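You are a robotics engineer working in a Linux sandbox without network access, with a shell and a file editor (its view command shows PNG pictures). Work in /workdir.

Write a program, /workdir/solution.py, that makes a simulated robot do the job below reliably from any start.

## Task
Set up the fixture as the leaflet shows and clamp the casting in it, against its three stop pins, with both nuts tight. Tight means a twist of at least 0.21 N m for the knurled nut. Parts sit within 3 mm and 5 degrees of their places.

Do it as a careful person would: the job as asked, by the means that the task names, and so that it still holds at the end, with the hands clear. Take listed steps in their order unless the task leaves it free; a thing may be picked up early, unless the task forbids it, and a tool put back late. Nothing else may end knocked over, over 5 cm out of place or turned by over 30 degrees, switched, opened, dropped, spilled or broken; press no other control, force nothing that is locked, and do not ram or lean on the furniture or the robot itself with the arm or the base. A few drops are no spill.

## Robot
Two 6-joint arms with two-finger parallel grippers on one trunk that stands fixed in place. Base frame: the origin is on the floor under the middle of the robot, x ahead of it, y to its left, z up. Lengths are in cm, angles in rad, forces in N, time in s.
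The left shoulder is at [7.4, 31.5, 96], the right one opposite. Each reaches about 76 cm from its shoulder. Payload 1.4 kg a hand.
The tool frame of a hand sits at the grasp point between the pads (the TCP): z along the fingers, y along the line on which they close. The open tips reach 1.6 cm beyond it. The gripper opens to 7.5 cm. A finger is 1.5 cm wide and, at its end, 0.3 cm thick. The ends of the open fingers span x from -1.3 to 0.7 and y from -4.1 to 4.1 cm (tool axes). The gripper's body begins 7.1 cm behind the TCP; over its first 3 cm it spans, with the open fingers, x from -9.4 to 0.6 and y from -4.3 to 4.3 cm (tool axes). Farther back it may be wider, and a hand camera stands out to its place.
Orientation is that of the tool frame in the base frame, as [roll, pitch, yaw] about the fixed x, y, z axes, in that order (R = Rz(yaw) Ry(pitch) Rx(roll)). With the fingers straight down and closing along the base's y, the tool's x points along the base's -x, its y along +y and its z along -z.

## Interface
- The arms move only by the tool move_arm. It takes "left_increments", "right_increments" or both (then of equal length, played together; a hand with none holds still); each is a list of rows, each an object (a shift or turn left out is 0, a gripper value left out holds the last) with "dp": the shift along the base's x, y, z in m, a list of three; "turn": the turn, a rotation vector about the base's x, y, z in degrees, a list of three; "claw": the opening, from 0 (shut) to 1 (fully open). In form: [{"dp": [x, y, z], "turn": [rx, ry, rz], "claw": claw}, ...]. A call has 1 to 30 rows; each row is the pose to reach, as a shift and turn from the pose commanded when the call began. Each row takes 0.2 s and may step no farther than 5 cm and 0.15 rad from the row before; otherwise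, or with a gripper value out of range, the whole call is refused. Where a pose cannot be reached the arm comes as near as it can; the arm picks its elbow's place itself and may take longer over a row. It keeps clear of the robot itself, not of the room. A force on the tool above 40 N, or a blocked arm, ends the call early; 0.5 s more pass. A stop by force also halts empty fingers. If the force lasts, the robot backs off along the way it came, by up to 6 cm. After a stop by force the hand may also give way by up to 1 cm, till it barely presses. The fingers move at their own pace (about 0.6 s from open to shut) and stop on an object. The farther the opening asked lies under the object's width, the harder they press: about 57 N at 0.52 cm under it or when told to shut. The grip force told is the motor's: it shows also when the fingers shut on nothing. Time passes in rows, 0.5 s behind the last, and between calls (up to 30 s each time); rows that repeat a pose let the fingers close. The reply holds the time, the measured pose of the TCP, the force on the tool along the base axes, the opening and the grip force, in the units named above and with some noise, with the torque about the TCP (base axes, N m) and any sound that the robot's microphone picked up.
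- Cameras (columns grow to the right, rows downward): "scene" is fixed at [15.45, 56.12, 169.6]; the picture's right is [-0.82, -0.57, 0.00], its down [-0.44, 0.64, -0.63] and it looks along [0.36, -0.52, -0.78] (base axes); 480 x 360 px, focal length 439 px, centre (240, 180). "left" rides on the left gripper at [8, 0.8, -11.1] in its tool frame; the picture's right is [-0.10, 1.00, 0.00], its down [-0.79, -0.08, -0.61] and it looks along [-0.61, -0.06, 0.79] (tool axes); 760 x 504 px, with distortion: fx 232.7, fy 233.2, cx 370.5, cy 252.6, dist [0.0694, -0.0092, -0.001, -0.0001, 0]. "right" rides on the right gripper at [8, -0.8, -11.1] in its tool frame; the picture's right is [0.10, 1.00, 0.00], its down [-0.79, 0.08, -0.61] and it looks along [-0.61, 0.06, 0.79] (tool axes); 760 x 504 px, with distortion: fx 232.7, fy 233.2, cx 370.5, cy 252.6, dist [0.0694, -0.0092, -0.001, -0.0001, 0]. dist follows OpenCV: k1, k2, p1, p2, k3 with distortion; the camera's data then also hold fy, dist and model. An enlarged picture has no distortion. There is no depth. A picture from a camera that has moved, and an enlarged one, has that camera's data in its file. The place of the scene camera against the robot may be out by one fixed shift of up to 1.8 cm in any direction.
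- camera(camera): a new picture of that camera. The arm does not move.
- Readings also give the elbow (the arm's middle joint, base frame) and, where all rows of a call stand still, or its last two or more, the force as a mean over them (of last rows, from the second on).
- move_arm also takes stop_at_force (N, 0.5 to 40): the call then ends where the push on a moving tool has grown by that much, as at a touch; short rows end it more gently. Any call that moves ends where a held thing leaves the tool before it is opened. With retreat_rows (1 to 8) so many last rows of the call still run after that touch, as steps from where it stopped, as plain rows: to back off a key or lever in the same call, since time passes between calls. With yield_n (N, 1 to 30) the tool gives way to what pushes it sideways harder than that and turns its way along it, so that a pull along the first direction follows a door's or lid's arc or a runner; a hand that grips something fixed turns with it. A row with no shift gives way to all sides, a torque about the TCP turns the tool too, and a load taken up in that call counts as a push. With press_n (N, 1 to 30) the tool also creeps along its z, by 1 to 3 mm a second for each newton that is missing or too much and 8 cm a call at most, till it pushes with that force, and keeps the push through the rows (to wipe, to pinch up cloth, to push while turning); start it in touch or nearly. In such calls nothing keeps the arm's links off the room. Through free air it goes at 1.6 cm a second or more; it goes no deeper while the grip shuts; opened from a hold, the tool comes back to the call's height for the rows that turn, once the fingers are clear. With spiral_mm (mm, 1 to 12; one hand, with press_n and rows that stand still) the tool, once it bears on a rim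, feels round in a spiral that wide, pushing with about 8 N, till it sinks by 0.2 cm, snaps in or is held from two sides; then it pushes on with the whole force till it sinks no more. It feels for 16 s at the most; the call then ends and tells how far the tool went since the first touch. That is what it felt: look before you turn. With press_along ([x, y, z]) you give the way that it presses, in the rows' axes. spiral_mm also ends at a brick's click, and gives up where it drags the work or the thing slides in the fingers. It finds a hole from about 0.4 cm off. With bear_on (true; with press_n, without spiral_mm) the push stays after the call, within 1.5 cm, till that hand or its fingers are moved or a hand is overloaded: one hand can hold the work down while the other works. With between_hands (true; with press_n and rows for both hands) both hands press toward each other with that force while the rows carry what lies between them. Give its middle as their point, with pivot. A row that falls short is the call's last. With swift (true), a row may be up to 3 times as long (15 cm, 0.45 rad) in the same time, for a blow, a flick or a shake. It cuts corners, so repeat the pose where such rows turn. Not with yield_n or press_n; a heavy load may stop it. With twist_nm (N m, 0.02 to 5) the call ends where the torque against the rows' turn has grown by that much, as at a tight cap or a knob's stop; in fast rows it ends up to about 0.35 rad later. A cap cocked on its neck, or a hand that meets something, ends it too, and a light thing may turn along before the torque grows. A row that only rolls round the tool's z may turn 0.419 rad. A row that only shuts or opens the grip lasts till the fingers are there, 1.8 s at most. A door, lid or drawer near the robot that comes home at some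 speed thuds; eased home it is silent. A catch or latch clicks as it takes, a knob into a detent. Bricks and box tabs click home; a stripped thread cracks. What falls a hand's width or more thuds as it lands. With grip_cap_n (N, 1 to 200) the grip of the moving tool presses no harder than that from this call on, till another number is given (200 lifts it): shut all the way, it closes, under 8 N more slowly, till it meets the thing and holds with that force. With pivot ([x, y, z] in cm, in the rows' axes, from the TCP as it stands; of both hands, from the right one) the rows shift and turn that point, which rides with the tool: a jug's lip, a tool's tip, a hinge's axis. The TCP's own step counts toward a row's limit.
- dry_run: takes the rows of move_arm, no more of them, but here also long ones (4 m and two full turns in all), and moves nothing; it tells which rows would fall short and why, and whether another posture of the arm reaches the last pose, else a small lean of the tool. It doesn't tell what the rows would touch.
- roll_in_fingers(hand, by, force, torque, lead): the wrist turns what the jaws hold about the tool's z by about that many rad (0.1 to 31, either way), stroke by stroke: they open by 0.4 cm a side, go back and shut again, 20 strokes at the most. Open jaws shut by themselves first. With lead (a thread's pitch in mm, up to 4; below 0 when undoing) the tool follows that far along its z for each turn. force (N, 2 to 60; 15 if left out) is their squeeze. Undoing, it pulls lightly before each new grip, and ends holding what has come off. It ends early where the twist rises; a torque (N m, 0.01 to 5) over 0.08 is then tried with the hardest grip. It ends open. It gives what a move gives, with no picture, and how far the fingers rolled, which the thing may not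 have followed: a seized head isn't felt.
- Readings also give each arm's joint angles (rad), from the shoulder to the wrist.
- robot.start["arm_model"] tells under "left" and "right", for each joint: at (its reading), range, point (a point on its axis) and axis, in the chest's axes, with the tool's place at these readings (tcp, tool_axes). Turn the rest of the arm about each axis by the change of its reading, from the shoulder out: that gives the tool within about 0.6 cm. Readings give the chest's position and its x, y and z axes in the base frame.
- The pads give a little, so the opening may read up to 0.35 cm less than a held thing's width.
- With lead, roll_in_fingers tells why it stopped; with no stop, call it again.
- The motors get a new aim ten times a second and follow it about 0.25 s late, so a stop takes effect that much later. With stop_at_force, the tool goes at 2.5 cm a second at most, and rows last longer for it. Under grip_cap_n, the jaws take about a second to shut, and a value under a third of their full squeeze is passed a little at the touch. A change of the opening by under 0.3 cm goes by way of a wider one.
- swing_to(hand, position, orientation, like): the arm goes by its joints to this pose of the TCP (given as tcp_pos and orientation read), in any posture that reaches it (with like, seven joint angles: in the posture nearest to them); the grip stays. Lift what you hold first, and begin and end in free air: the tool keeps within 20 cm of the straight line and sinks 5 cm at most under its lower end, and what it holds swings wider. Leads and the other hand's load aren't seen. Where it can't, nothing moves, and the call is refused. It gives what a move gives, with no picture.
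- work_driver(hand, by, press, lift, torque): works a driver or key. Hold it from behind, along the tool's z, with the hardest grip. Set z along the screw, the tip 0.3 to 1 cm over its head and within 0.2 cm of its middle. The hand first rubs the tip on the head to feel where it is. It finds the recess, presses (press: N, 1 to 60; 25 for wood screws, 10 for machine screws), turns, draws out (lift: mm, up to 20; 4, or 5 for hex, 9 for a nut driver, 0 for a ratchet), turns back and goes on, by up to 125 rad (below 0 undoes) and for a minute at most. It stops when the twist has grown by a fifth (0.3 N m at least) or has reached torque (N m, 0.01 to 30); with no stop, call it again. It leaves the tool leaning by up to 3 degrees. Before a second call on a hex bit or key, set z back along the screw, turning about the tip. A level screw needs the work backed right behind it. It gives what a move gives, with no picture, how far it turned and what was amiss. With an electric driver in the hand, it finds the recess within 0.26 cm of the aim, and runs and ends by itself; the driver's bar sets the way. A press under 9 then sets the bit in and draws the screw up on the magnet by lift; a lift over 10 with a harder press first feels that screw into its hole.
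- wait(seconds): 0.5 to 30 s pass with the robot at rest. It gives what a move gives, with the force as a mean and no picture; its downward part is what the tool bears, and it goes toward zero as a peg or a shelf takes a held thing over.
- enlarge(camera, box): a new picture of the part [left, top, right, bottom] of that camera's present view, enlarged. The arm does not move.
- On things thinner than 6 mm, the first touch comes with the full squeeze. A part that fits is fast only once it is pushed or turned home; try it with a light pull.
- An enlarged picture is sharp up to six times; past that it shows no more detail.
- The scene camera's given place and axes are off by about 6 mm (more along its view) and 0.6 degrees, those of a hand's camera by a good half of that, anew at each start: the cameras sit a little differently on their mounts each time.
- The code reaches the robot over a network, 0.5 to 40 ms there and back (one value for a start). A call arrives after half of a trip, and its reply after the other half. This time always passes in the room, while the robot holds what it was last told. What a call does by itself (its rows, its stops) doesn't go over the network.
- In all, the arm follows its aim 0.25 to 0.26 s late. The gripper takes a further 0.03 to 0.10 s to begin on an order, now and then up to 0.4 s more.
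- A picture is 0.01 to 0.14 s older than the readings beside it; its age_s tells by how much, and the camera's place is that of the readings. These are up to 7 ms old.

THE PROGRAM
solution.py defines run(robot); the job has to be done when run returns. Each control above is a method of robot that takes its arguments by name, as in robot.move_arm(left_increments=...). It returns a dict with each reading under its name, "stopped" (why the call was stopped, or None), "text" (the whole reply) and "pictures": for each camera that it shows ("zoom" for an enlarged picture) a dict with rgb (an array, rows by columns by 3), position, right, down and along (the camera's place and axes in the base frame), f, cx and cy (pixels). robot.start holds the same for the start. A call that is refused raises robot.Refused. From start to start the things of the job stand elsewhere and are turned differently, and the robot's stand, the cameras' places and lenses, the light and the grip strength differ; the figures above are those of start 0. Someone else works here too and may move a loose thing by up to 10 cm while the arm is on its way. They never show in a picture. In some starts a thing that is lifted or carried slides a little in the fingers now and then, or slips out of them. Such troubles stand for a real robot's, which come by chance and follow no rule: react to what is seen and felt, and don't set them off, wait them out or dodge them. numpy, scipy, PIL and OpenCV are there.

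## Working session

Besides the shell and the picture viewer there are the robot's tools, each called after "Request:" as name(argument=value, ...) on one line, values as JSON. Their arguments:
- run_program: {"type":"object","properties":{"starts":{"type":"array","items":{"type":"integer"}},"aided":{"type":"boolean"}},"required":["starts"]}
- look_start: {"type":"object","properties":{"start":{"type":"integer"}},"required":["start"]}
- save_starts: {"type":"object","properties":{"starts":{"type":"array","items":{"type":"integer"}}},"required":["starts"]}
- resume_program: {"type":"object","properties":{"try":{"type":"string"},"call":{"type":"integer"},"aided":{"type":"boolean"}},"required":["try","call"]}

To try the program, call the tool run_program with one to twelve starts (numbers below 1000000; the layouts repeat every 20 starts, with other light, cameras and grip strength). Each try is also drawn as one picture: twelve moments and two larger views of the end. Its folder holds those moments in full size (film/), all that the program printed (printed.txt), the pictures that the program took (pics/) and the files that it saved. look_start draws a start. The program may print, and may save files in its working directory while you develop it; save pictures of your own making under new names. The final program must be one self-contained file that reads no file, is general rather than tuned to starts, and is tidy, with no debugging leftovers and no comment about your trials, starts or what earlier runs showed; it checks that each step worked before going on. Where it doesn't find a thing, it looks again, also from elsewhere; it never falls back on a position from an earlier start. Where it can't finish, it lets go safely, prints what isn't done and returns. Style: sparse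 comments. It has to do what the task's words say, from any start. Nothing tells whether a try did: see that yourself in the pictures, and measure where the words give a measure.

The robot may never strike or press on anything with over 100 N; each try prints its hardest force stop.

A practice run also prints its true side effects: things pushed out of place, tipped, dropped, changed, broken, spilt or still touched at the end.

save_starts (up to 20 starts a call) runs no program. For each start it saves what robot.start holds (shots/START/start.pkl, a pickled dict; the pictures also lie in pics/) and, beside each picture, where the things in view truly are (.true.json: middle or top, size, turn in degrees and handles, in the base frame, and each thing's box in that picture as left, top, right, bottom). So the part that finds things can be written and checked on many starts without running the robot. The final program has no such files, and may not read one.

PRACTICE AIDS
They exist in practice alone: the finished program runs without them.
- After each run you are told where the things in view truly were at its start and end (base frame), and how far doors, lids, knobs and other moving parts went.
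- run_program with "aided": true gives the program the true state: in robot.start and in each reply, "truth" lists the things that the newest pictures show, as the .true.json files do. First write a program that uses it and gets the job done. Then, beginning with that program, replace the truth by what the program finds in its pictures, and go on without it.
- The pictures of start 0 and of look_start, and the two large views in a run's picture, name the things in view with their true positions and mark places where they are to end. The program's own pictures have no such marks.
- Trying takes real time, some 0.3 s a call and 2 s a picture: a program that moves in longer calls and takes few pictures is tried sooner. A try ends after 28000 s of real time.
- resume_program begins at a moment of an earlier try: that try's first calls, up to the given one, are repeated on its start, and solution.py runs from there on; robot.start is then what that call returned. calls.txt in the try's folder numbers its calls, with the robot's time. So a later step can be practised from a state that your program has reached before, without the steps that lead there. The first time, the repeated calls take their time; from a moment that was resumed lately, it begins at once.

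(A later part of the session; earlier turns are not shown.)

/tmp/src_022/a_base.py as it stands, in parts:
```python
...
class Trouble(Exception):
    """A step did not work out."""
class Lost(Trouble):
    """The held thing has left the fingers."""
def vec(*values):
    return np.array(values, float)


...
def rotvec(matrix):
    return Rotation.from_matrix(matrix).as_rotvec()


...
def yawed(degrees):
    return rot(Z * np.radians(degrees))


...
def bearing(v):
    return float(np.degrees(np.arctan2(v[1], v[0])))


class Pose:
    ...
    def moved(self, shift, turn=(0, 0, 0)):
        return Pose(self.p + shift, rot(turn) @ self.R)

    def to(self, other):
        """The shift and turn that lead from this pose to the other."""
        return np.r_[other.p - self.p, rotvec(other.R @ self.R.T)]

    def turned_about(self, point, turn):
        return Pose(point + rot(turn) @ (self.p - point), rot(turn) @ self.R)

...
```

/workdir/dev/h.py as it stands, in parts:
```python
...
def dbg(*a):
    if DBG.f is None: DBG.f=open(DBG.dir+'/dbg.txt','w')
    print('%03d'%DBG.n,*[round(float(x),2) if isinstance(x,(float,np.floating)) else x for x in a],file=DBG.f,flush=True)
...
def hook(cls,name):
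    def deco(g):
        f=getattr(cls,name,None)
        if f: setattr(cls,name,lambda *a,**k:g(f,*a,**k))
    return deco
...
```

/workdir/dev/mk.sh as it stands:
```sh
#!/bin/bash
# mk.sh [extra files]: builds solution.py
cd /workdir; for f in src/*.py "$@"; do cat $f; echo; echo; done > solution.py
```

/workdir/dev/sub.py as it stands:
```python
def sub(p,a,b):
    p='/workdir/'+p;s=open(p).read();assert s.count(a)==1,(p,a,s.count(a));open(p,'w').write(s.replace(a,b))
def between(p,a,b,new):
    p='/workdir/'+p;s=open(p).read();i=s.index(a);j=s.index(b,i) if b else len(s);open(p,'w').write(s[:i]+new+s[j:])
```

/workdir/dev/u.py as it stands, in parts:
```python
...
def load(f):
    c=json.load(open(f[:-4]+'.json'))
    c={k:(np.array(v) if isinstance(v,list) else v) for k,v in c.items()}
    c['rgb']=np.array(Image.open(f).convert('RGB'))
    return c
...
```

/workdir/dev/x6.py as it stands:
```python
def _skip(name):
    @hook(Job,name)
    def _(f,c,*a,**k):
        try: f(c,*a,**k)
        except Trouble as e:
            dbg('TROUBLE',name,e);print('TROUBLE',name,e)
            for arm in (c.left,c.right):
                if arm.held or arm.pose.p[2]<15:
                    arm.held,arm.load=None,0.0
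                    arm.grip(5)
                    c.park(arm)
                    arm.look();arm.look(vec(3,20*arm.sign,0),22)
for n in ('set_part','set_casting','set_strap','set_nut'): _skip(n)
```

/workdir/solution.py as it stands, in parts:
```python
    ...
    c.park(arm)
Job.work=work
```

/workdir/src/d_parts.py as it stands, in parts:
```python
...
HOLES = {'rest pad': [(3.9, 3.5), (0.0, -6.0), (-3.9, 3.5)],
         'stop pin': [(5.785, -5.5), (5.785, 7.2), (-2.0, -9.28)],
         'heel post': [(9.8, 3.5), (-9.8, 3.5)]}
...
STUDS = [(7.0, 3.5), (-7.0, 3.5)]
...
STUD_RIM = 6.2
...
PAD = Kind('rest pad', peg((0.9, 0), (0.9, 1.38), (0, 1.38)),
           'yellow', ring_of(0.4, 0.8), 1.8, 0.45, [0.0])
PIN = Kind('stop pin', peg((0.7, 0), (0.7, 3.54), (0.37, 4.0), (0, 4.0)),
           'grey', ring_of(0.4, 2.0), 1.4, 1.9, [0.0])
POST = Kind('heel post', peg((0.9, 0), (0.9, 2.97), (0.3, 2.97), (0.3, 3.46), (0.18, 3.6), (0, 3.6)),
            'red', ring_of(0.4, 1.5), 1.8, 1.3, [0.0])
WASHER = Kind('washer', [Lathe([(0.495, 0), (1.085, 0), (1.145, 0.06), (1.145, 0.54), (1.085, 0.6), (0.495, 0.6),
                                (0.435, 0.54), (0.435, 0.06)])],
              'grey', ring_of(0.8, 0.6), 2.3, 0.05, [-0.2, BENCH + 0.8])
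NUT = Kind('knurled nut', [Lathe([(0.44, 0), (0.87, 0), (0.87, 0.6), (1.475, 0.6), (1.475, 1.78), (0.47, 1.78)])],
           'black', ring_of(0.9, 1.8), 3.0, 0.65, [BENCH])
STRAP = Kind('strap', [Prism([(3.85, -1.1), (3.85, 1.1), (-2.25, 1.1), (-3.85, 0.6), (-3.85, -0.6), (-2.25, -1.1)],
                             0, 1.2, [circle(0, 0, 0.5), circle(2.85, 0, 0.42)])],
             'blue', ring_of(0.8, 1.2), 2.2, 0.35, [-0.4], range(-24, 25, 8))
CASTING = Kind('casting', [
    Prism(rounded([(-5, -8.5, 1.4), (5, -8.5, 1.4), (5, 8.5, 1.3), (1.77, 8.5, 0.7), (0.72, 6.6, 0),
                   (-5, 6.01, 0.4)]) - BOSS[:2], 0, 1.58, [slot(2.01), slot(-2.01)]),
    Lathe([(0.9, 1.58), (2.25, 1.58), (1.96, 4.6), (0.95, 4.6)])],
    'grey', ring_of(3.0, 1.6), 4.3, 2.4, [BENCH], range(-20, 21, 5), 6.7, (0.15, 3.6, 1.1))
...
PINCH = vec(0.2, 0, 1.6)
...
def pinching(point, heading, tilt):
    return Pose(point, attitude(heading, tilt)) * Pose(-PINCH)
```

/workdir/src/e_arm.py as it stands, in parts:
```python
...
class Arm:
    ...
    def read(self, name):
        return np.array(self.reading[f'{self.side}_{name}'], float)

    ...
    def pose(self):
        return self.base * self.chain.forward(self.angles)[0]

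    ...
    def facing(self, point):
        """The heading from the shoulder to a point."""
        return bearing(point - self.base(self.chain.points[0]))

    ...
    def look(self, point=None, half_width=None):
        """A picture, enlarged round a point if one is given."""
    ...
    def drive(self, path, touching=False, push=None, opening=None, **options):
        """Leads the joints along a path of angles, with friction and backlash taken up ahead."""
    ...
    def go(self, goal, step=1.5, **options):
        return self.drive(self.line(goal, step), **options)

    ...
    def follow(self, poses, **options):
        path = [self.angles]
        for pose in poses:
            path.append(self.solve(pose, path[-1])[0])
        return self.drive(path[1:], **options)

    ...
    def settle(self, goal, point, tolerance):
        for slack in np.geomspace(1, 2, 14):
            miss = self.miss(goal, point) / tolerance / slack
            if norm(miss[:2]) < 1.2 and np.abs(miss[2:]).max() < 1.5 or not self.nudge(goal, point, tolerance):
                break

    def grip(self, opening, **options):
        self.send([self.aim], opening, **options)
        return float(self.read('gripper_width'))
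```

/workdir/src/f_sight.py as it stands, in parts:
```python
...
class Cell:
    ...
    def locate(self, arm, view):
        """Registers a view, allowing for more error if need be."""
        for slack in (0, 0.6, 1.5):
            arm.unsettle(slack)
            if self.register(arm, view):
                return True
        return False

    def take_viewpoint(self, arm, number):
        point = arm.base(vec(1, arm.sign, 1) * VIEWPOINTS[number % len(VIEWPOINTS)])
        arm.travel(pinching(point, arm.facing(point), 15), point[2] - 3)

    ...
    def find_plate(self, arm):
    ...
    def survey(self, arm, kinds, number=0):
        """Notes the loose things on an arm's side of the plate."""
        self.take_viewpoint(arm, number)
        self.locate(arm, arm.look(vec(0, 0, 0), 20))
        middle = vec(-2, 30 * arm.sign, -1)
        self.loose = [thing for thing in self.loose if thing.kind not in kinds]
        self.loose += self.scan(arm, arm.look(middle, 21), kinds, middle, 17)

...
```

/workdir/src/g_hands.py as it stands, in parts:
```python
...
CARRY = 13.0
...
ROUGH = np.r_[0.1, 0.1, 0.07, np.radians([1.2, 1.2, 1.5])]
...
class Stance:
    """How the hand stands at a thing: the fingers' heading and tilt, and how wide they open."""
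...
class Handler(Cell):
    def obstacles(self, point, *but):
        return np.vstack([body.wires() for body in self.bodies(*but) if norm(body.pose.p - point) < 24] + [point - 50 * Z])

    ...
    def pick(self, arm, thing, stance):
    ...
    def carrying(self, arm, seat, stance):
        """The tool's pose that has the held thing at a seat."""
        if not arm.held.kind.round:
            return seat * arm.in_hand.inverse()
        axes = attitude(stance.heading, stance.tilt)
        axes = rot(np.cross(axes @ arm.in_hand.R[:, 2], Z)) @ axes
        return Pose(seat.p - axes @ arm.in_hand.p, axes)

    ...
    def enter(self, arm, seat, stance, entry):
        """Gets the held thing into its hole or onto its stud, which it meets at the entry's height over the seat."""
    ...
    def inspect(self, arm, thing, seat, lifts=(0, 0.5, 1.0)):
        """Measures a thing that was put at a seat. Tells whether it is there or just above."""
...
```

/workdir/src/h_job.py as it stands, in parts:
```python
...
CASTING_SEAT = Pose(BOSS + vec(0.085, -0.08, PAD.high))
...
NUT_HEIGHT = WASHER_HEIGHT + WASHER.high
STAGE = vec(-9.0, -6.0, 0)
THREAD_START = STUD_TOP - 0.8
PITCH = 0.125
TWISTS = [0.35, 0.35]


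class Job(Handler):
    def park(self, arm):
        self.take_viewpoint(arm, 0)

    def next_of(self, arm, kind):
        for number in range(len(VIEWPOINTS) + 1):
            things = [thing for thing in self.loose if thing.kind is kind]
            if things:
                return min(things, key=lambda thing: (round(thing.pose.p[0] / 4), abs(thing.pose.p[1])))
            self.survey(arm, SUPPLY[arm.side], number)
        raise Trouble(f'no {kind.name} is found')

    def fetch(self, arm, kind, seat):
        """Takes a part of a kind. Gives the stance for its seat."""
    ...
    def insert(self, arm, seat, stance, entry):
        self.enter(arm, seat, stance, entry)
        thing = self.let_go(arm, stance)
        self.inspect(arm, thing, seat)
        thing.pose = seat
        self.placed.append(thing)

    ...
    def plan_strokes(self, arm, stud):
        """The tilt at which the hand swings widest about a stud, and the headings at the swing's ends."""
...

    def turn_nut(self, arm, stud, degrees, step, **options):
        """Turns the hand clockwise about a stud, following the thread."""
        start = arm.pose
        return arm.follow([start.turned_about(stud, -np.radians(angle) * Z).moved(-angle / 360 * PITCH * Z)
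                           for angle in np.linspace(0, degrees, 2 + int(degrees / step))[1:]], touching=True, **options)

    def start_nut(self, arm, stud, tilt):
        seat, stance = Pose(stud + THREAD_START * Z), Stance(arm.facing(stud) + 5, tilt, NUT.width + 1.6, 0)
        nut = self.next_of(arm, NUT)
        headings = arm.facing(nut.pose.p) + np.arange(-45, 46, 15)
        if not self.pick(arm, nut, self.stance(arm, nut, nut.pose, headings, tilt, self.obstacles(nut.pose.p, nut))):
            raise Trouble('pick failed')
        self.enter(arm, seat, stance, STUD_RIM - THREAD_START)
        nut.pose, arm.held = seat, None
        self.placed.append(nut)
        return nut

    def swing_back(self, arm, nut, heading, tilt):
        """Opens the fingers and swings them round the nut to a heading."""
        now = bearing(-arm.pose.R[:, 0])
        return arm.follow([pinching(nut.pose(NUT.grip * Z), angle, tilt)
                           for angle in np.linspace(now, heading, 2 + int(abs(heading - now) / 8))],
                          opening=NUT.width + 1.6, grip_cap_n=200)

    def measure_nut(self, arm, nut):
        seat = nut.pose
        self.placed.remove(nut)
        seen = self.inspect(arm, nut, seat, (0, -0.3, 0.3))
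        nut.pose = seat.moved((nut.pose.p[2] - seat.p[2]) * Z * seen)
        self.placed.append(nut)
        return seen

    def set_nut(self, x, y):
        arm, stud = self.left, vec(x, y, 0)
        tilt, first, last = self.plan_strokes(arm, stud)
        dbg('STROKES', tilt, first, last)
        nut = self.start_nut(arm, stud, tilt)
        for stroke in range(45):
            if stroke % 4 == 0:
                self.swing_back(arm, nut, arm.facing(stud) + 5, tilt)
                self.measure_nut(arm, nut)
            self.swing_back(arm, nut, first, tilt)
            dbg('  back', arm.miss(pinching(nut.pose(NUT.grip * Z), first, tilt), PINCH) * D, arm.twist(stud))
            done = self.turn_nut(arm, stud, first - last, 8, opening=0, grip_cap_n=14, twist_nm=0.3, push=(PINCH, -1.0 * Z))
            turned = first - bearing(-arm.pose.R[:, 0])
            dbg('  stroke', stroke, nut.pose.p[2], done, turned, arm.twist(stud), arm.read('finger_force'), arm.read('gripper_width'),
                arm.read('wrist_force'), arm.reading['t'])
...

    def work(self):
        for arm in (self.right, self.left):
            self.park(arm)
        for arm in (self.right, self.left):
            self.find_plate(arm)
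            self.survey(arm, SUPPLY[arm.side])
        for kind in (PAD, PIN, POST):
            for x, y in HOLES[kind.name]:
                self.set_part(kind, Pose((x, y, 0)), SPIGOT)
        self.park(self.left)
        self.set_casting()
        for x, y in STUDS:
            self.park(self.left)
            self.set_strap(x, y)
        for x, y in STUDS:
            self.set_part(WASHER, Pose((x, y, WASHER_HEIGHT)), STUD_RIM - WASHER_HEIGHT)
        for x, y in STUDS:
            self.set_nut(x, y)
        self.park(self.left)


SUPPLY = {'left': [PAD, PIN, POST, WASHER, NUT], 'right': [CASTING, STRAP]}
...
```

```bash
cd /workdir; cat dev/sub.py; cat dev/lib.py | head -40; nproc; ls runs; grep -E "INSPECT|TROUBLE" runs/022*/dbg.txt | cut -c1-170 | tail -24
```

```text
def sub(p,a,b):
    p='/workdir/'+p;s=open(p).read();assert s.count(a)==1,(p,a,s.count(a));open(p,'w').write(s.replace(a,b))
def between(p,a,b,new):
    p='/workdir/'+p;s=open(p).read();i=s.index(a);j=s.index(b,i) if b else len(s);open(p,'w').write(s[:i]+new+s[j:])
import sys,glob,pickle,json,time; sys.path.insert(0,'/workdir/dev')
import u
for _f in sorted(glob.glob('/workdir/src/[a-y]_*.py')): exec(compile(open(_f).read(),_f,'exec'))
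from scipy.optimize import least_squares
np.set_printoptions(precision=3,suppress=True,linewidth=200)
def readpose(c): return Pose(c['position'],Rotation.from_matrix(np.array([c['right'],c['down'],c['along']]).T).as_matrix())
def draw(v,P,im=None,col=(255,0,255),cam=None):
    im=v.rgb.copy() if im is None else im
    for p in v.project(P,cam):
        if np.abs(p).max()<5000: cv2.circle(im,(int(round(p[0]*8)),int(round(p[1]*8))),6,col,-1,cv2.LINE_AA,3)
    return im
def ortho(v,x0,x1,y0,y1,z,s,grid=1):
    A,B=np.meshgrid(np.arange(x1,x0,-1/s),np.arange(y1,y0,-1/s),indexing='ij')
    im=sample(v.rgb,v.project(np.stack([A,B,A*0+z],-1)))
    if grid:
        for k in np.arange(np.ceil(x0+.01),x1,grid): im[int(round((x1-k)*s))%im.shape[0],::5]=(0,255,0) if k%5 else (255,0,0)
        for k in np.arange(np.ceil(y0+.01),y1,grid): im[::5,int(round((y1-k)*s))%im.shape[1]]=(0,255,0) if k%5 else (255,0,0)
    return im
2
002_start12
003_start0
004_start0
004_start1
004_start10
004_start13
004_start14
004_start17
004_start19
004_start2
004_start3
004_start5
004_start7
004_start9
005_start0
006_start0
007_start0
008_start0
008_start11
008_start12
008_start4
008_start5
008_start9
009_start12
009_start5
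009_start9
010_start0
011_start0
011_start21
012_start0
013_start0
014_start0
014_start21
015_start21
016_start21
017_start21
018_start21
019_start0
020_start0
021_start2
021_start3
022_start4
022_start6
023_start0
024_start0
024_start3
025_start10
025_start7
runs/022_start6/dbg.txt:664 INSPECT knurled nut False 0.31* 0.33 0.31 [ 0.04 -0.05  0.05  0.31 -0.07 -0.00]
runs/022_start6/dbg.txt:667 INSPECT knurled nut False 0.24* 0.23 0.20 [ 0.08 -0.09  0.14  0.08  0.09  0.00]
runs/022_start6/dbg.txt:670 INSPECT knurled nut False 0.29* 0.21 0.20 [ 0.02 -0.04 -0.06  0.28  0.05  0.00]
runs/022_start6/dbg.txt:673 INSPECT knurled nut False 0.25* 0.21 0.29 [ 0.01 -0.01 -0.08  0.03 -0.11  0.00]
runs/022_start6/dbg.txt:676 INSPECT knurled nut False 0.27* 0.27 0.24 [ 0.00 -0.00 -0.07  0.02  0.02 -0.00]
runs/022_start6/dbg.txt:679 INSPECT knurled nut False 0.30* 0.27 0.31 [-0.02  0.02 -0.10  0.01 -0.17 -0.00]
runs/022_start6/dbg.txt:682 INSPECT knurled nut False 0.26* 0.28 0.21 [-0.02  0.01 -0.09  0.11 -0.15 -0.00]
runs/022_start6/dbg.txt:685 INSPECT knurled nut False 0.28* 0.28 0.24 [-0.02  0.03 -0.05 -0.11 -0.13  0.00]
runs/022_start6/dbg.txt:688 INSPECT knurled nut False 0.17 0.30* 0.22 [ 0.05 -0.10  0.56 -0.05  0.09  0.00]
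runs/022_start6/dbg.txt:691 INSPECT knurled nut False 0.33* 0.32 0.26 [ 0.00 -0.05 -0.02  0.06 -0.10 -0.00]
runs/022_start6/dbg.txt:694 INSPECT knurled nut False 0.33* 0.23 0.26 [-0.00 -0.01 -0.04 -0.19  0.09 -0.00]
runs/022_start6/dbg.txt:697 INSPECT knurled nut False 0.19* 0.23 0.28 [-0.00  0.00  0.04 -0.05 -0.07  0.00]
runs/022_start6/dbg.txt:700 INSPECT knurled nut False 0.33* 0.25 0.21 [-0.03  0.05 -0.03  0.04 -0.01 -0.00]
runs/022_start6/dbg.txt:703 INSPECT knurled nut False 0.28* 0.29 0.20 [ 0.01  0.05  0.05 -0.08  0.14 -0.00]
runs/022_start6/dbg.txt:706 INSPECT knurled nut False 0.26* 0.27 0.25 [-0.00  0.03  0.01 -0.05  0.17  0.00]
runs/022_start6/dbg.txt:709 INSPECT knurled nut False 0.30* 0.26 0.24 [ 0.02 -0.00  0.13 -0.05 -0.10 -0.00]
runs/022_start6/dbg.txt:712 INSPECT knurled nut False 0.28* 0.29 0.26 [ 0.04  0.03  0.11 -0.07  0.26 -0.00]
runs/022_start6/dbg.txt:715 INSPECT knurled nut False 0.30* 0.29 0.31 [ 0.03  0.01  0.18  0.05  0.09 -0.00]
runs/022_start6/dbg.txt:718 INSPECT knurled nut False 0.33* 0.24 0.23 [ 0.00  0.05  0.20 -0.16  0.17  0.00]
runs/022_start6/dbg.txt:721 INSPECT knurled nut False 0.31* 0.26 0.17 [-0.03  0.10  0.03 -0.26  0.07 -0.00]
runs/022_start6/dbg.txt:724 INSPECT knurled nut False 0.37* 0.33 0.26 [-0.01  0.01 -0.03 -0.01 -0.22 -0.00]
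runs/022_start6/dbg.txt:727 INSPECT knurled nut False 0.34* 0.25 0.28 [ 0.03 -0.01  0.03  0.13  0.07  0.00]
runs/022_start6/dbg.txt:730 INSPECT knurled nut False 0.38* 0.35 0.22 [ 0.01  0.01  0.06  0.14 -0.10 -0.00]
runs/022_start6/dbg.txt:755 INSPECT knurled nut False 0.36* 0.33 0.32 [ 0.02 -0.18 -0.04 -0.13 -0.14 -0.00]
```

View /workdir/start0/pics/000_scene.png

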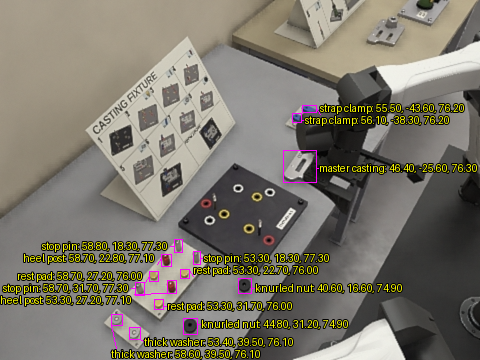

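```bash
cd /workdir; grep -E "INSPECT (master|casting|strap|washer)|TROUBLE" runs/022*/dbg.txt | cut -c1-170; grep -n -A45 "PLAN casting" runs/022_start4/dbg.txt | cut -c1-170 | grep -v nudge; tail -3 runs/022_start4/calls.txt | cut -c1-200
```

```text
runs/022_start4/dbg.txt:264 INSPECT casting True 0.87* 0.38 0.28 [ 0.00 -0.04 -0.07  0.17 -0.15 -0.48]
runs/022_start4/dbg.txt:311 INSPECT strap True 0.94* 0.92 0.37 [ 0.10 -0.01 -0.05  0.02 -0.16  0.26]
runs/022_start4/dbg.txt:355 INSPECT strap True 0.84 0.85* 0.45 [-0.10  0.07  0.11 -0.13  0.68 -0.00]
runs/022_start4/dbg.txt:374 INSPECT washer True 0.83* 0.43 0.31 [-0.07  0.07 -0.19 -0.14 -0.61 -0.00]
runs/022_start4/dbg.txt:397 INSPECT washer False 0.14 0.12 0.17* [ 0.04  0.02  0.96 -0.10  0.09  0.00]
runs/022_start6/dbg.txt:260 INSPECT casting True 0.58* 0.34 0.34 [-0.13  0.11  0.05  0.89  0.09  0.51]
runs/022_start6/dbg.txt:316 INSPECT strap True 0.89 0.91* 0.20 [ 0.16 -0.00 -0.12  0.38 -0.33 -0.26]
runs/022_start6/dbg.txt:359 INSPECT strap True 0.77 0.81* 0.35 [-0.03  0.03  0.04  0.07  0.19 -0.15]
runs/022_start6/dbg.txt:381 INSPECT washer True 0.82* 0.44 0.24 [-0.01 -0.00 -0.03 -0.16 -0.69  0.00]
runs/022_start6/dbg.txt:418 INSPECT washer True 0.49 0.57* 0.26 [-0.01 -0.04  0.11  0.87 -0.46  0.00]
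285:233 PLAN casting [ -1.93 -30.12  -2.13] [-0.57 -4.30  1.38] h2 t23 o6.3 m0.79 h0 t23 o6.3 m0.71 0.42
286-234   travel r [-0.01 -0.12 -0.20 -0.02  0.21 -0.22] elb 1.65 fr [-0.05  0.28 -0.20  0.13 -0.01  0.02] [ 0.30  0.54  0.46  0.38  0.44  0.42]
287-235  again casting True 0.88* 0.47 0.36 [ 0.14  0.10 -0.17  0.58 -0.19  0.39]
288-237  again casting True 0.77* [ 0.02  0.03 -0.01 -0.18 -0.08 -0.03]
295-244   grip 0 4.02 58.9 [-0.04 -0.04  0.01 -0.16  0.10  0.12]
296-245   go [ 0.21 -0.06  0.10 -0.20 -0.54 -0.08] F [-0.50  0.00 -8.00]
297-246   travel r [ 0.34 -0.15 -1.11 -0.10  0.19 -0.19] elb 0.78 fr [-0.12  0.18 -0.12  0.01 -0.01 -0.12] [ 0.24  0.58  0.50  0.45  0.41  0.35]
298-247  reg r True 0.88 175 [-0.30 -0.10 -0.27 -1.12  0.35  0.38]
299-247  held True 0.93* [-0.08  0.06 -0.05  0.01  0.09  0.24] at [-1.16 -4.25  9.30] 0.98 0.33
300-248   go [ 0.27  0.21 -0.31  0.66 -0.76 -0.10] F [ 0.40  0.30 -5.00]
301-249  reg r True 0.87 156 [ 0.14 -0.14  0.10 -0.13 -0.17 -0.29]
302-249  held True 0.93* [ 0.00  0.00  0.00 -0.00  0.03  0.00] at [-0.73 -4.70  5.09] 1.01 -0.21
305-252   go [ 0.14  0.24 -0.01  0.52 -0.54  0.02] F [ 5.80  3.50 -5.10]
306-253  reg r True 0.84 168 [-0.01 -0.01 -0.00  0.02  0.17 -0.07]
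307-253  held True 0.96* [-0.00 -0.00  0.01 -0.02  0.04 -0.00] at [-0.76 -4.58  1.97] 0.89 -0.09
310-256   go [ 0.19  0.13 -0.03  0.27 -0.43  0.01] F [-1.20  0.20 -5.00]
311-257   go [-0.07  0.28  0.18  0.51  0.29  1.01] F [-8.80  0.40  1.00]
312-258  reg r False 0.17 39 [ 0.00  0.00  0.00  0.00  0.00  0.00]
313-258  reg r True 0.76 174 [-0.11  0.24  0.15  0.54  0.12  0.10]
314-258  held True 0.94* [ 0.02  0.01 -0.02 -0.06  0.50  0.01] at [ 0.03 -5.04  1.36] 0.35 -0.9
315-259   go [-0.12  0.20 -0.01  0.13  0.19  0.97] F [-0.40 10.00  1.80]
316-260  reg r False 0.2 43 [ 0.00  0.00  0.00  0.00  0.00  0.00]
317-260  reg r True 0.81 175 [-0.12  0.14 -0.04  0.25  0.27  0.24]
318-260  held True 0.95* [ 0.00 -0.00  0.00 -0.05  0.12 -0.02] at [ 0.08 -5.06  1.35] 0.26 -0.69
319-262   grip 6.3 6.29 0.1 [-0.02  0.01  0.00  0.02  0.06  0.01]
320-263   go [ 0.12  0.07  0.49  0.36 -0.54 -0.11] F [-1.10 -1.20 -1.40]
321-264  reg r False 0.53 153 [ 0.00  0.00  0.00  0.00  0.00  0.00]
322-264  reg r True 0.88 233 [ 0.20 -0.16 -0.07 -0.42 -0.44 -0.22]
323-264 INSPECT casting True 0.87* 0.38 0.28 [ 0.00 -0.04 -0.07  0.17 -0.15 -0.48]
324-265   travel l [-0.09  0.01 -0.31  0.09  0.38  0.14] elb 1.52 fr [-0.01 -0.07 -0.14 -0.17  0.05  0.04] [ 0.18  0.75  0.62  0.61  0.28  0.34]
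325-265 PLAN strap [  4.76 -38.09  -0.44] [-9.00 -6.00  0.00] h5 t20 o4.2 m0.76 h-50 t20 o4.2 m0.55 0.93
326-266   travel r [-0.13  0.24  0.09 -0.11  0.60 -0.08] elb 1.04 fr [-0.03  0.14 -0.01 -0.22 -0.03 -0.06] [ 0.22  0.71  0.54  0.53  0.40  0.26]
327-267  again strap True 0.86* 0.37 0.32 [-0.07  0.08 -0.41 -0.75  0.19  0.30]
328-269  again strap True 0.84* [ 0.03 -0.03 -0.02 -0.12  0.12 -0.17]
651 1303.2 s move_arm
652 1303.9 s swing_to
653 1307.3 s move_arm
```

```bash
cd /workdir; python3 -c "
import json,glob
f=sorted(glob.glob('shots/9/pics/*scene*.true.json')+glob.glob('shots/9/*.true.json'))
print(f)
d=json.load(open(f[0]))
for x in (d if isinstance(d,list) else d.get('things',d)): print(x)
" | cut -c1-260; grep -n -B12 -A6 "TROUBLE" runs/021_start2/dbg.txt | cut -c1-200 | head -40; cat runs/021_start2/printed.txt | tail -5
```

```text
['shots/9/pics/000_scene.true.json']
{'name': 'rest pad', 'centre': [53.3, 31.7, 76.0], 'size': [1.8, 1.8, 2.8], 'yaw': -90.0, 'tilt': 0, 'foot_top_z': [74.6, 77.4], 'box': [167, 284, 175, 294]}
{'name': 'rest pad', 'centre': [53.3, 22.7, 76.0], 'size': [1.8, 1.8, 2.8], 'yaw': -90.0, 'tilt': 0, 'foot_top_z': [74.6, 77.4], 'box': [187, 255, 195, 264]}
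{'name': 'rest pad', 'centre': [58.7, 27.2, 76.0], 'size': [1.8, 1.8, 2.8], 'yaw': -90.0, 'tilt': 0, 'foot_top_z': [74.6, 77.4], 'box': [159, 260, 167, 269]}
{'name': 'stop pin', 'centre': [58.7, 31.7, 77.3], 'size': [1.4, 1.4, 5.4], 'yaw': -90.0, 'tilt': 0, 'foot_top_z': [74.6, 80.0], 'box': [147, 271, 155, 283]}
{'name': 'stop pin', 'centre': [58.8, 18.3, 77.3], 'size': [1.4, 1.4, 5.4], 'yaw': -90.0, 'tilt': 0, 'foot_top_z': [74.6, 80.0], 'box': [179, 229, 186, 241]}
{'name': 'stop pin', 'centre': [53.3, 18.3, 77.3], 'size': [1.4, 1.4, 5.4], 'yaw': -90.0, 'tilt': 0, 'foot_top_z': [74.6, 80.0], 'box': [197, 237, 204, 249]}
{'name': 'heel post', 'centre': [53.3, 27.2, 77.1], 'size': [1.8, 1.8, 5.0], 'yaw': -90.0, 'tilt': 0, 'foot_top_z': [74.6, 79.6], 'box': [177, 266, 185, 278]}
{'name': 'heel post', 'centre': [58.7, 22.8, 77.1], 'size': [1.8, 1.8, 5.0], 'yaw': -90.0, 'tilt': 0, 'foot_top_z': [74.6, 79.6], 'box': [168, 243, 177, 255]}
{'name': 'master casting', 'centre': [56.7, -23.3, 76.3], 'size': [17.0, 10.0, 4.6], 'yaw': -95.0, 'tilt': 0, 'foot_top_z': [74.0, 78.6], 'handles': [[56.3, -28.3, 77.4]], 'box': [233, 124, 284, 164]}
{'name': 'strap clamp', 'centre': [56.8, -39.7, 76.2], 'size': [2.2, 7.7, 1.2], 'yaw': -90.0, 'tilt': 0, 'foot_top_z': [75.6, 76.8], 'box': [268, 106, 291, 118]}
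{'name': 'thick washer', 'centre': [50.6, 39.9, 74.9], 'size': [2.3, 2.3, 0.6], 'yaw': -89.0, 'tilt': 35, 'foot_top_z': [73.9, 75.8], 'box': [157, 322, 167, 333]}
{'name': 'strap clamp', 'centre': [56.0, -43.5, 76.2], 'size': [2.2, 7.7, 1.2], 'yaw': -90.0, 'tilt': 0, 'foot_top_z': [75.6, 76.8], 'box': [275, 101, 292, 112]}
{'name': 'thick washer', 'centre': [56.5, 39.8, 75.1], 'size': [2.3, 2.3, 0.6], 'yaw': -94.0, 'tilt': 0, 'foot_top_z': [74.8, 75.4], 'box': [136, 309, 146, 320]}
{'name': 'knurled nut', 'centre': [43.2, 31.5, 74.9], 'size': [3.0, 3.0, 1.8], 'yaw': -101.0, 'tilt': 0, 'foot_top_z': [74.0, 75.8], 'box': [202, 302, 215, 317]}
{'name': 'knurled nut', 'centre': [44.9, 19.9, 74.9], 'size': [3.0, 3.0, 1.8], 'yaw': -95.0, 'tilt': 0, 'foot_top_z': [74.0, 75.8], 'box': [220, 261, 232, 274]}
    if not self.send(aims + aims[-1:], opening, **options):
           ~~~~~~~~~^^^^^^^^^^^^^^^^^^^^^^^^^^^^^^^^^^^^^^
  File "solution.py", line 834, in send
    raise Lost(f'the {self.held.kind.name} has slipped out of the fingers')
<run_path>.Lost: the stop pin has slipped out of the fingers
```

```bash
cd /workdir; cat > /tmp/e1.py <<'EOF'
import sys; sys.path.insert(0,'/workdir/dev')
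from sub import *
between('src/h_job.py','    def start_nut(','    def work(self):','''    def start_nut(self, arm, stud, tilt):
        seat, stance = Pose(stud + THREAD_START * Z), Stance(arm.facing(stud) + 5, tilt, NUT.width + 1.6, 0)
        nut = self.next_of(arm, NUT)
        headings = arm.facing(nut.pose.p) + np.arange(-45, 46, 15)
        if not self.pick(arm, nut, self.stance(arm, nut, nut.pose, headings, tilt, self.obstacles(nut.pose.p, nut))):
            raise Trouble('pick failed')
        self.enter(arm, seat, stance, STUD_RIM - THREAD_START)
        nut.pose, arm.held = seat, None
        return nut

    def swing_back(self, arm, nut, heading, tilt):
        """Opens the fingers and swings them round the nut to a heading."""
        now = bearing(-arm.pose.R[:, 0])
        arm.follow([pinching(nut.pose(NUT.grip * Z), angle, tilt)
                    for angle in np.linspace(now, heading, 2 + int(abs(heading - now) / 8))],
                   opening=NUT.width + 1.6, grip_cap_n=200)

    def measure_nut(self, arm, nut, tilt):
        """Finds how high the nut stands on its stud."""
        seat = nut.pose
        for turn in (5, -20, 25):
            self.swing_back(arm, nut, arm.facing(seat.p) + turn, tilt)
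            seen = self.inspect(arm, nut, seat, (0, -0.3, 0.3))
            nut.pose = seat.moved((nut.pose.p[2] - seat.p[2]) * Z * seen)
            if seen:
                return nut.pose.p[2] - NUT_HEIGHT
        raise Lost('the knurled nut is not on its stud')

    def run_down(self, arm, nut, tilt, first, last):
        """Spins the nut down in a light grip, in which it slips once it is home."""
        travel, before = (first - last) / 360 * PITCH, np.inf
        for _ in range(12):
            gap = self.measure_nut(arm, nut, tilt)
            if gap < 0.05 or before - 0.03 < gap < 0.15:
                return
            before = gap
            for _ in range(min(int(gap / travel) + 1, 5)):
                self.swing_back(arm, nut, first, tilt)
                self.turn_nut(arm, nut, first - last, 8, opening=0, grip_cap_n=14, twist_nm=0.3, push=(PINCH, -Z))
        raise Trouble('the knurled nut does not run down its stud')

    def tighten(self, arm, nut, tilt):
        """Turns the nut in a hard grip till it resists, and then tries whether it holds."""
        heading, twist = arm.facing(nut.pose.p) + 25, TIGHTENING
        for _ in range(16):
            self.swing_back(arm, nut, heading, tilt)
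            arm.settle(pinching(nut.pose(NUT.grip * Z), heading, tilt), PINCH, 2 * ROUGH)
            if arm.grip(0) < NUT.width - 0.9:
                raise Lost('the knurled nut is not on its stud')
            turned = self.turn_nut(arm, nut, 45, 1.7, twist_nm=twist)
            if turned < 5 and twist == PROOF:
                return
            twist = PROOF if arm.reading['stopped'] and twist == TIGHTENING else TIGHTENING
        raise Trouble('the knurled nut does not get tight')

    def set_nut(self, x, y):
        arm, stud = self.left, vec(x, y, 0)
        tilt, first, last = self.plan_strokes(arm, stud)
        nut = self.start_nut(arm, stud, tilt)
        self.run_down(arm, nut, tilt, first, last)
        self.tighten(arm, nut, tilt)
        gap = self.measure_nut(arm, nut, tilt)
        arm.go(arm.pose.moved(3 * Z), 0.8)
        self.placed.append(nut)
        if gap > 0.25:
            raise Trouble('the knurled nut is tight above its washer')

''')
between('src/h_job.py','    def turn_nut(','    def start_nut(','''    def turn_nut(self, arm, nut, degrees, step, **options):
        """Turns the hand clockwise about the nut, following the thread. Gives how far it went."""
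        start = arm.pose
        arm.follow([start.turned_about(nut.pose.p, -np.radians(angle) * Z).moved(-angle / 360 * PITCH * Z)
                    for angle in np.linspace(0, degrees, 2 + int(degrees / step))[1:]], touching=True, **options)
        turned = np.degrees(arm.pose.to(start)[5])
        nut.pose = nut.pose.moved(-min(turned / 360 * PITCH, nut.pose.p[2] - NUT_HEIGHT) * Z)
        return turned

''')
sub('src/h_job.py','TWISTS = [0.35, 0.35]\n','TIGHTENING, PROOF = 0.55, 0.35  # N m\n')
EOF
python3 /tmp/e1.py
cat >> dev/h.py <<'EOF'
@hook(Job,'turn_nut')
def _(f,c,arm,nut,*a,**k):
    r=f(c,arm,nut,*a,**k);dbg('  turn',k.get('twist_nm'),r,bool(arm.reading['stopped']),arm.twist(nut.pose.p),nut.pose.p[2],arm.read('wrist_force'),arm.reading['t']);return r
EOF
cat > dev/x10.py <<'EOF'
import json
_work=Job.work
def drops(c):
    rng=np.random.default_rng(int(c.robot.start['left_tcp_pos'][1]*100))
    for a in (c.right,c.left): c.park(a)
    for a in (c.right,c.left): c.find_plate(a);c.survey(a,SUPPLY[a.side])
    seats={k:[Pose((x,y,0)) for x,y in HOLES[k.name]] for k in (PAD,PIN,POST)}
    seats[WASHER]=seats[NUT]=[Pose((x,y,4.2)) for x,y in STUDS];seats[STRAP]=[Pose(STAGE,yawed(-50)),Pose(STAGE,yawed(110))]
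    seats[CASTING]=[CASTING_SEAT]
    for kind in (PAD,PIN,POST,WASHER,NUT,STRAP,CASTING):
        for seat in seats[kind]:
            arm=c.right if kind in (STRAP,CASTING) else c.left
            try:
                c.park(arm.other)
                stance=c.fetch(arm,kind,seat)
                route=arm.route(c.carrying(arm,seat.moved(4*Z),stance),CARRY)
                n=int(len(route)*rng.uniform(.1,.9))+1
                arm.drive(route[:n])
                dbg('DROP',kind.name,(arm.pose*arm.in_hand).p,stance.tilt)
                arm.held,arm.load=None,0.0
                arm.grip(kind.width+.6)
            except Trouble as e:
                dbg('TROUBLE',e);arm.held,arm.load=None,0.0
            c.take_viewpoint(arm,0)
            c.locate(arm,arm.look(vec(0,0,0),20))
            arm.look(vec(2,26*arm.sign,-1),26);arm.look()
            r=c.robot.camera(camera='scene')
            dbg('POSE',arm.side,list(arm.pose.p),list(rotvec(arm.pose.R)),list(arm.base.p),list(rotvec(arm.base.R)))
            dbg('TRUTH',json.dumps([[t['name'],t['centre'],t['yaw'],t['tilt']] for t in r.get('truth',[])]))
    for arm in (c.left,c.right):
        c.park(arm.other)
        for k in range(5):
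            c.take_viewpoint(arm,k)
            c.locate(arm,arm.look(vec(0,0,0),20))
            cam=arm.pose*arm.mount
            for m in ((-6,26),(10,26),(0,0)):
                arm.look(vec(m[0],m[1]*arm.sign,-1),19);dbg('SHOT',arm.side,json.dumps([list(cam.p),list(rotvec(cam.R)),m]))
def work(c):
    if 'truth' in c.robot.start and abs(c.robot.start['left_tcp_pos'][0]-XA)<.2 and DROP(c.robot.start): drops(c)
    else: _work(c)
EOF
python3 - <<'EOF'
import pickle
for s in (4,5,8,9,11,12):
    try:
        d=pickle.load(open(f'/workdir/shots/{s}/start.pkl','rb'));print(s,d['left_tcp_pos'],d['right_tcp_pos'])
    except Exception as e: print(s,e)
EOF
```

```text
4 [32.83, 29.83, 99.03] [26.69, -6.13, 99.09]
5 [21.35, 51.27, 99.03] [27.17, -1.11, 99.18]
8 [29.64, 26.12, 99.05] [27.08, -2.4, 99.2]
9 [21.02, 50.98, 98.97] [27.19, -3.06, 99.09]
11 [28.95, 26.67, 99.01] [27.1, -1.33, 99.2]
12 [21.36, 51.34, 98.92] [26.79, -4.97, 99.22]
```

```bash
cd /workdir; python3 - <<'EOF'
import sys; sys.path.insert(0,'/workdir/dev')
from sub import *
sub('dev/x10.py',"    if 'truth' in c.robot.start and abs(c.robot.start['left_tcp_pos'][0]-XA)<.2 and DROP(c.robot.start): drops(c)","    if c.robot.start['left_tcp_pos'][0]>25: drops(c)")
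open('dev/x10.py','a').write('Job.work=work\n')
EOF
dev/mk.sh dev/h.py dev/x6.py dev/x10.py; python3 -m pyflakes solution.py 2>/dev/null | head; python3 -c "
import runpy; runpy.run_path('/workdir/solution.py'); print('ok')"
```

```text
ok
```

Request:
run_program(starts=[5,8], aided=true)

```text
start 5: the program ran to its end; ended at 1173 s after 559 calls; force stops 0; side effects: none; picture: runs/026_start5/film.png
truly, at the start (base frame, cm): rest pad middle [53.3, 31.7, 76.0], turned -90.0 degrees; rest pad middle [53.3, 22.7, 76.0], turned -90.0 degrees; rest pad middle [58.7, 27.2, 76.0], turned -90.0 degrees; stop pin middle [58.7, 31.7, 77.3], turned -90.0 degrees; stop pin middle [58.8, 18.3, 77.3], turned -90.0 degrees; stop pin middle [53.3, 18.3, 77.3], turned -90.0 degrees; heel post middle [53.3, 27.2, 77.1], turned -90.0 degrees; heel post middle [58.7, 22.8, 77.1], turned -90.0 degrees; master casting middle [53.0, -24.9, 76.3], turned -93.0 degrees; strap clamp middle [55.6, -38.3, 76.2], turned -86.0 degrees; thick washer middle [53.4, 39.5, 76.1], turned -90.0 degrees; strap clamp middle [56.7, -42.9, 76.2], turned -88.0 degrees; thick washer middle [60.5, 39.1, 75.1], turned -92.0 degrees; knurled nut middle [44.7, 25.3, 74.9], turned -64.0 degrees; knurled nut middle [46.5, 18.8, 74.9], turned -99.0 degrees
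truly, at the end (base frame, cm): rest pad middle [52.0, -6.0, 76.0], turned -131.0 degrees; rest pad middle [55.9, 3.5, 76.0], turned -94.0 degrees; rest pad middle [48.1, 3.5, 76.0], turned -104.0 degrees; stop pin middle [50.0, -9.3, 77.3], turned -140.0 degrees; stop pin middle [57.8, 7.2, 77.3], turned -83.0 degrees; stop pin middle [57.8, -5.5, 77.3], turned -98.0 degrees; heel post middle [61.8, 3.5, 77.1], turned -97.0 degrees; heel post middle [42.2, 3.5, 77.1], turned -88.0 degrees; master casting middle [52.1, -0.1, 79.7], turned -91.0 degrees; strap clamp middle [59.0, 3.5, 79.6], turned -90.0 degrees; thick washer middle [58.9, 3.5, 80.5], turned -129.0 degrees; strap clamp middle [45.0, 3.6, 79.6], turned 90.0 degrees; thick washer middle [45.1, 3.5, 80.5], turned 178.0 degrees; knurled nut middle [58.9, 3.5, 81.7], turned -133.0 degrees; knurled nut middle [45.1, 3.5, 81.7], turned -161.0 degrees

start 8: the program ran to its end; ended at 434 s after 324 calls; force stops 0; side effects: none; picture: runs/026_start8/film.png
truly, at the start (base frame, cm): rest pad middle [53.3, 31.7, 76.0], turned -90.0 degrees; rest pad middle [53.3, 22.7, 76.0], turned -90.0 degrees; rest pad middle [58.7, 27.2, 76.0], turned -90.0 degrees; stop pin middle [58.7, 31.7, 77.3], turned -90.0 degrees; stop pin middle [58.8, 18.3, 77.3], turned -90.0 degrees; stop pin middle [53.3, 18.3, 77.3], turned -90.0 degrees; heel post middle [53.3, 27.2, 77.1], turned -90.0 degrees; heel post middle [58.7, 22.8, 77.1], turned -90.0 degrees; master casting middle [48.1, -25.2, 76.3], turned -84.0 degrees; strap clamp middle [55.2, -38.6, 76.2], turned -89.0 degrees; thick washer middle [53.4, 39.5, 76.1], turned -90.0 degrees; strap clamp middle [56.1, -44.1, 76.2], turned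 -82.0 degrees; thick washer middle [58.6, 39.5, 76.1], turned -90.0 degrees; knurled nut middle [37.8, 17.1, 74.9], turned -109.0 degrees; knurled nut middle [47.6, 18.4, 74.9], turned -96.0 degrees
truly, at the end (base frame, cm): rest pad middle [67.7, 24.8, 74.9], turned -116.0 degrees; rest pad middle [54.5, 14.4, 74.8], turned -148.0 degrees; stop pin middle [57.9, 26.4, 76.7], turned -32.0 degrees; stop pin middle [56.5, 13.2, 75.2], turned 89.0 degrees; stop pin middle [55.9, 18.9, 76.7], turned 154.0 degrees; heel post middle [59.6, 17.2, 78.5], turned -93.0 degrees; heel post middle [66.8, 17.7, 74.9], turned -107.0 degrees; master casting middle [51.2, -17.5, 77.6], turned -87.0 degrees; strap clamp middle [46.5, -16.0, 74.6], turned -44.0 degrees; thick washer middle [37.1, 36.3, 74.3], turned 8.0 degrees; strap clamp middle [49.2, -15.1, 77.8], turned -139.0 degrees; thick washer middle [55.0, 27.9, 76.3], turned -140.0 degrees; knurled nut middle [51.9, -2.7, 76.9], turned 71.0 degrees; knurled nut middle [45.6, 6.1, 76.9], turned -111.0 degrees
```

```bash
cd /workdir; grep -E "INSPECT|TROUBLE|turn 0\.(55|35)|STOPPED|TEXT" runs/026_start5/dbg.txt | cut -c1-150; grep -E "DROP|TROUBLE|TEXT" runs/026_start8/dbg.txt | cut -c1-200; grep TRUTH runs/026_start8/dbg.txt | tail -1
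```

```text
043 INSPECT rest pad True 0.81* 0.55 0.33 [-0.01  0.01 -0.03 -0.06 -0.21  0.00]
068 INSPECT rest pad True 0.76* 0.50 0.28 [-0.00  0.01 -0.05 -0.23 -0.23  0.00]
105 INSPECT rest pad True 0.79* 0.73 0.21 [-0.04 -0.01 -0.03 -0.05 -0.02  0.00]
135 INSPECT stop pin True 0.90* 0.58 0.51 [ 0.02 -0.00  0.01  0.16  0.06 -0.00]
159 INSPECT stop pin True 0.86* 0.56 0.47 [ 0.09 -0.01 -0.04 -0.16 -0.64  0.00]
185 INSPECT stop pin True 0.91* 0.68 0.56 [ 0.03 -0.03 -0.00 -0.06 -0.15 -0.00]
206 INSPECT heel post True 0.82* 0.52 0.44 [-0.00  0.00 -0.05  0.24  0.49 -0.00]
229 INSPECT heel post True 0.83* 0.60 0.51 [ 0.03 -0.00 -0.07  0.21  1.21 -0.00]
259 INSPECT casting True 0.86* 0.31 0.23 [ 0.00 -0.05 -0.09  0.39 -0.32 -0.40]
299 INSPECT strap True 0.95* 0.93 0.31 [ 0.10 -0.01 -0.08  0.12 -0.26  0.17]
342 INSPECT strap True 0.93 0.93* 0.46 [ 0.02  0.05 -0.03  0.11  0.12 -0.09]
366 INSPECT washer True 0.91* 0.40 0.24 [-0.06  0.07  0.00 -0.23 -0.20  0.00]
391 INSPECT washer True 0.93* 0.41 0.26 [ 0.04 -0.12 -0.07 -0.01 -0.13 -0.00]
411 INSPECT knurled nut True 0.78* 0.44 0.35 [-0.07 -0.05 -0.07  0.06 -0.07  0.00]
423 INSPECT knurled nut True 0.86* 0.45 0.41 [-0.07 -0.03  0.00  0.21 -0.29  0.00]
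435 INSPECT knurled nut True 0.78* 0.38 0.31 [-0.07 -0.05 -0.01  0.13 -0.28  0.00]
447 INSPECT knurled nut True 0.80* 0.48 0.42 [-0.08 -0.06  0.01  0.01 -0.19 -0.00]
457 INSPECT knurled nut True 0.74* 0.44 0.30 [-0.05 -0.05 -0.01  0.08 -0.22  0.00]
460   turn 0.55 44.85 False 0.15 4.76 [-6.30  0.70  0.00] 853.9
463   turn 0.55 43.77 False 0.22 4.76 [-4.90  0.20  0.30] 866.3
466 STOPPED stopped in row 24 (left hand): the torque grew by the amount asked; the commanded pose is now the measured one
466   turn 0.55 35.24 True -0.13 4.76 [ 1.10 -0.40  0.30] 880.4
470 STOPPED stopped in row 3 (left hand): the torque grew by the amount asked; the commanded pose is now the measured one
470   turn 0.35 0.71 True 0.09 4.76 [-0.70  0.70  0.40] 886.1
472 INSPECT knurled nut True 0.82* 0.48 0.32 [-0.06 -0.05 -0.04  0.03 -0.42  0.00]
496 INSPECT knurled nut True 0.68* 0.68 0.68 [-0.03  0.10  0.04  0.10 -0.10 -0.00]
508 INSPECT knurled nut True 0.78* 0.74 0.78 [ 0.00  0.05 -0.04 -0.41 -0.04 -0.00]
520 INSPECT knurled nut False 0.31 0.38* 0.29 [ 0.06  0.00 -0.13 -0.16  0.02  0.00]
522 INSPECT knurled nut True 0.79* 0.78 0.78 [ 0.17  0.05 -0.07 -0.23  0.35 -0.00]
534 INSPECT knurled nut False 0.41 0.41* 0.42 [ 0.05  0.08 -0.12 -0.18  0.18 -0.00]
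536 INSPECT knurled nut True 0.76 0.77* 0.77 [ 0.19 -0.01  0.00 -0.06  0.47 -0.00]
539   turn 0.55 44.28 False 0.09 4.76 [-2.60  3.10 -0.90] 1125.7
542   turn 0.55 43.41 False 0.21 4.76 [ 3.90 -1.80  0.30] 1137.0
545   turn 0.55 43.03 False 0.33 4.76 [-3.70  2.80 -0.40] 1150.5
548 STOPPED stopped in row 4 (left hand): the torque grew by the amount asked; the commanded pose is now the measured one
548   turn 0.55 1.24 True 0.0 4.76 [-1.00  0.10  0.30] 1155.6
551 STOPPED stopped in row 3 (left hand): the torque grew by the amount asked; the commanded pose is now the measured one
551   turn 0.35 0.41 True -0.02 4.76 [-0.80 -0.30  0.60] 1159.5
553 INSPECT knurled nut False 0.32 0.42 0.42* [ 0.06  0.07  0.36 -0.33  0.07 -0.00]
555 INSPECT knurled nut True 0.79 0.84* 0.75 [ 0.21  0.04  0.00  0.02  0.38  0.00]
029 DROP rest pad [  3.59  12.32  11.50] 32
030 TEXT heard: thud
044 DROP rest pad [  4.62  16.61  11.81] 29
045 TEXT heard: thud
059 DROP rest pad [  4.44  21.93  10.42] 14
071 TEXT heard: thud, thud
076 DROP stop pin [  3.52  13.62   9.82] 38
091 DROP stop pin [ 5.65  6.93  9.13] 26
106 DROP stop pin [  6.43  29.61   9.46] 29
122 DROP heel post [  7.71  17.61  11.06] 38
123 TEXT heard: thud
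141 DROP heel post [  4.99  20.92  10.17] 32
156 DROP washer [  0.08  40.16   6.83] 32
183 DROP washer [  5.08  27.23  11.13] 17
184 TEXT heard: thud
199 DROP knurled nut [  2.84   6.74  12.63] 32
200 TEXT heard: thud
216 DROP knurled nut [-6.41  5.80 10.46] 8
217 TEXT heard: thud
233 DROP strap [ -3.93 -14.20  10.61] 8
234 TEXT heard: thud
250 DROP strap [ -3.98 -12.66  10.52] 14
251 TEXT heard: thud
266 DROP casting [ -0.44 -22.05   9.25] 17
267 TEXT heard: thud
272 TRUTH [["rest pad", [67.7, 24.8, 74.9], -116.0, 90], ["rest pad", [54.5, 14.4, 74.8], -148.0, 73], ["stop pin", [57.9, 26.4, 76.7], -32.0, 90], ["stop pin", [56.5, 13.2, 75.2], 89.0, 73], ["stop pin", [55.9, 18.9, 76.7], 154.0, 90], ["heel post", [59.6, 17.2, 78.5], -93.0, 0], ["heel post", [66.8, 17.7, 74.9], -107.0, 90], ["master casting", [51.2, -17.5, 77.6], -87.0, 9], ["strap clamp", [46.5, -16.0, 74.6], -44.0, 0], ["thick washer", [37.1, 36.3, 74.3], 8.0, 0], ["strap clamp", [49.2, -15.1, 77.8], -139.0, 9], ["thick washer", [55.0, 27.9, 76.3], -140.0, 180], ["knurled nut", [51.9, -2.7, 76.9], 71.0, 180], ["knurled nut", [45.6, 6.1, 76.9], -111.0, 0], ["leaflet", [77.6, -10.6, 87.3], -109.0, 0]]
```

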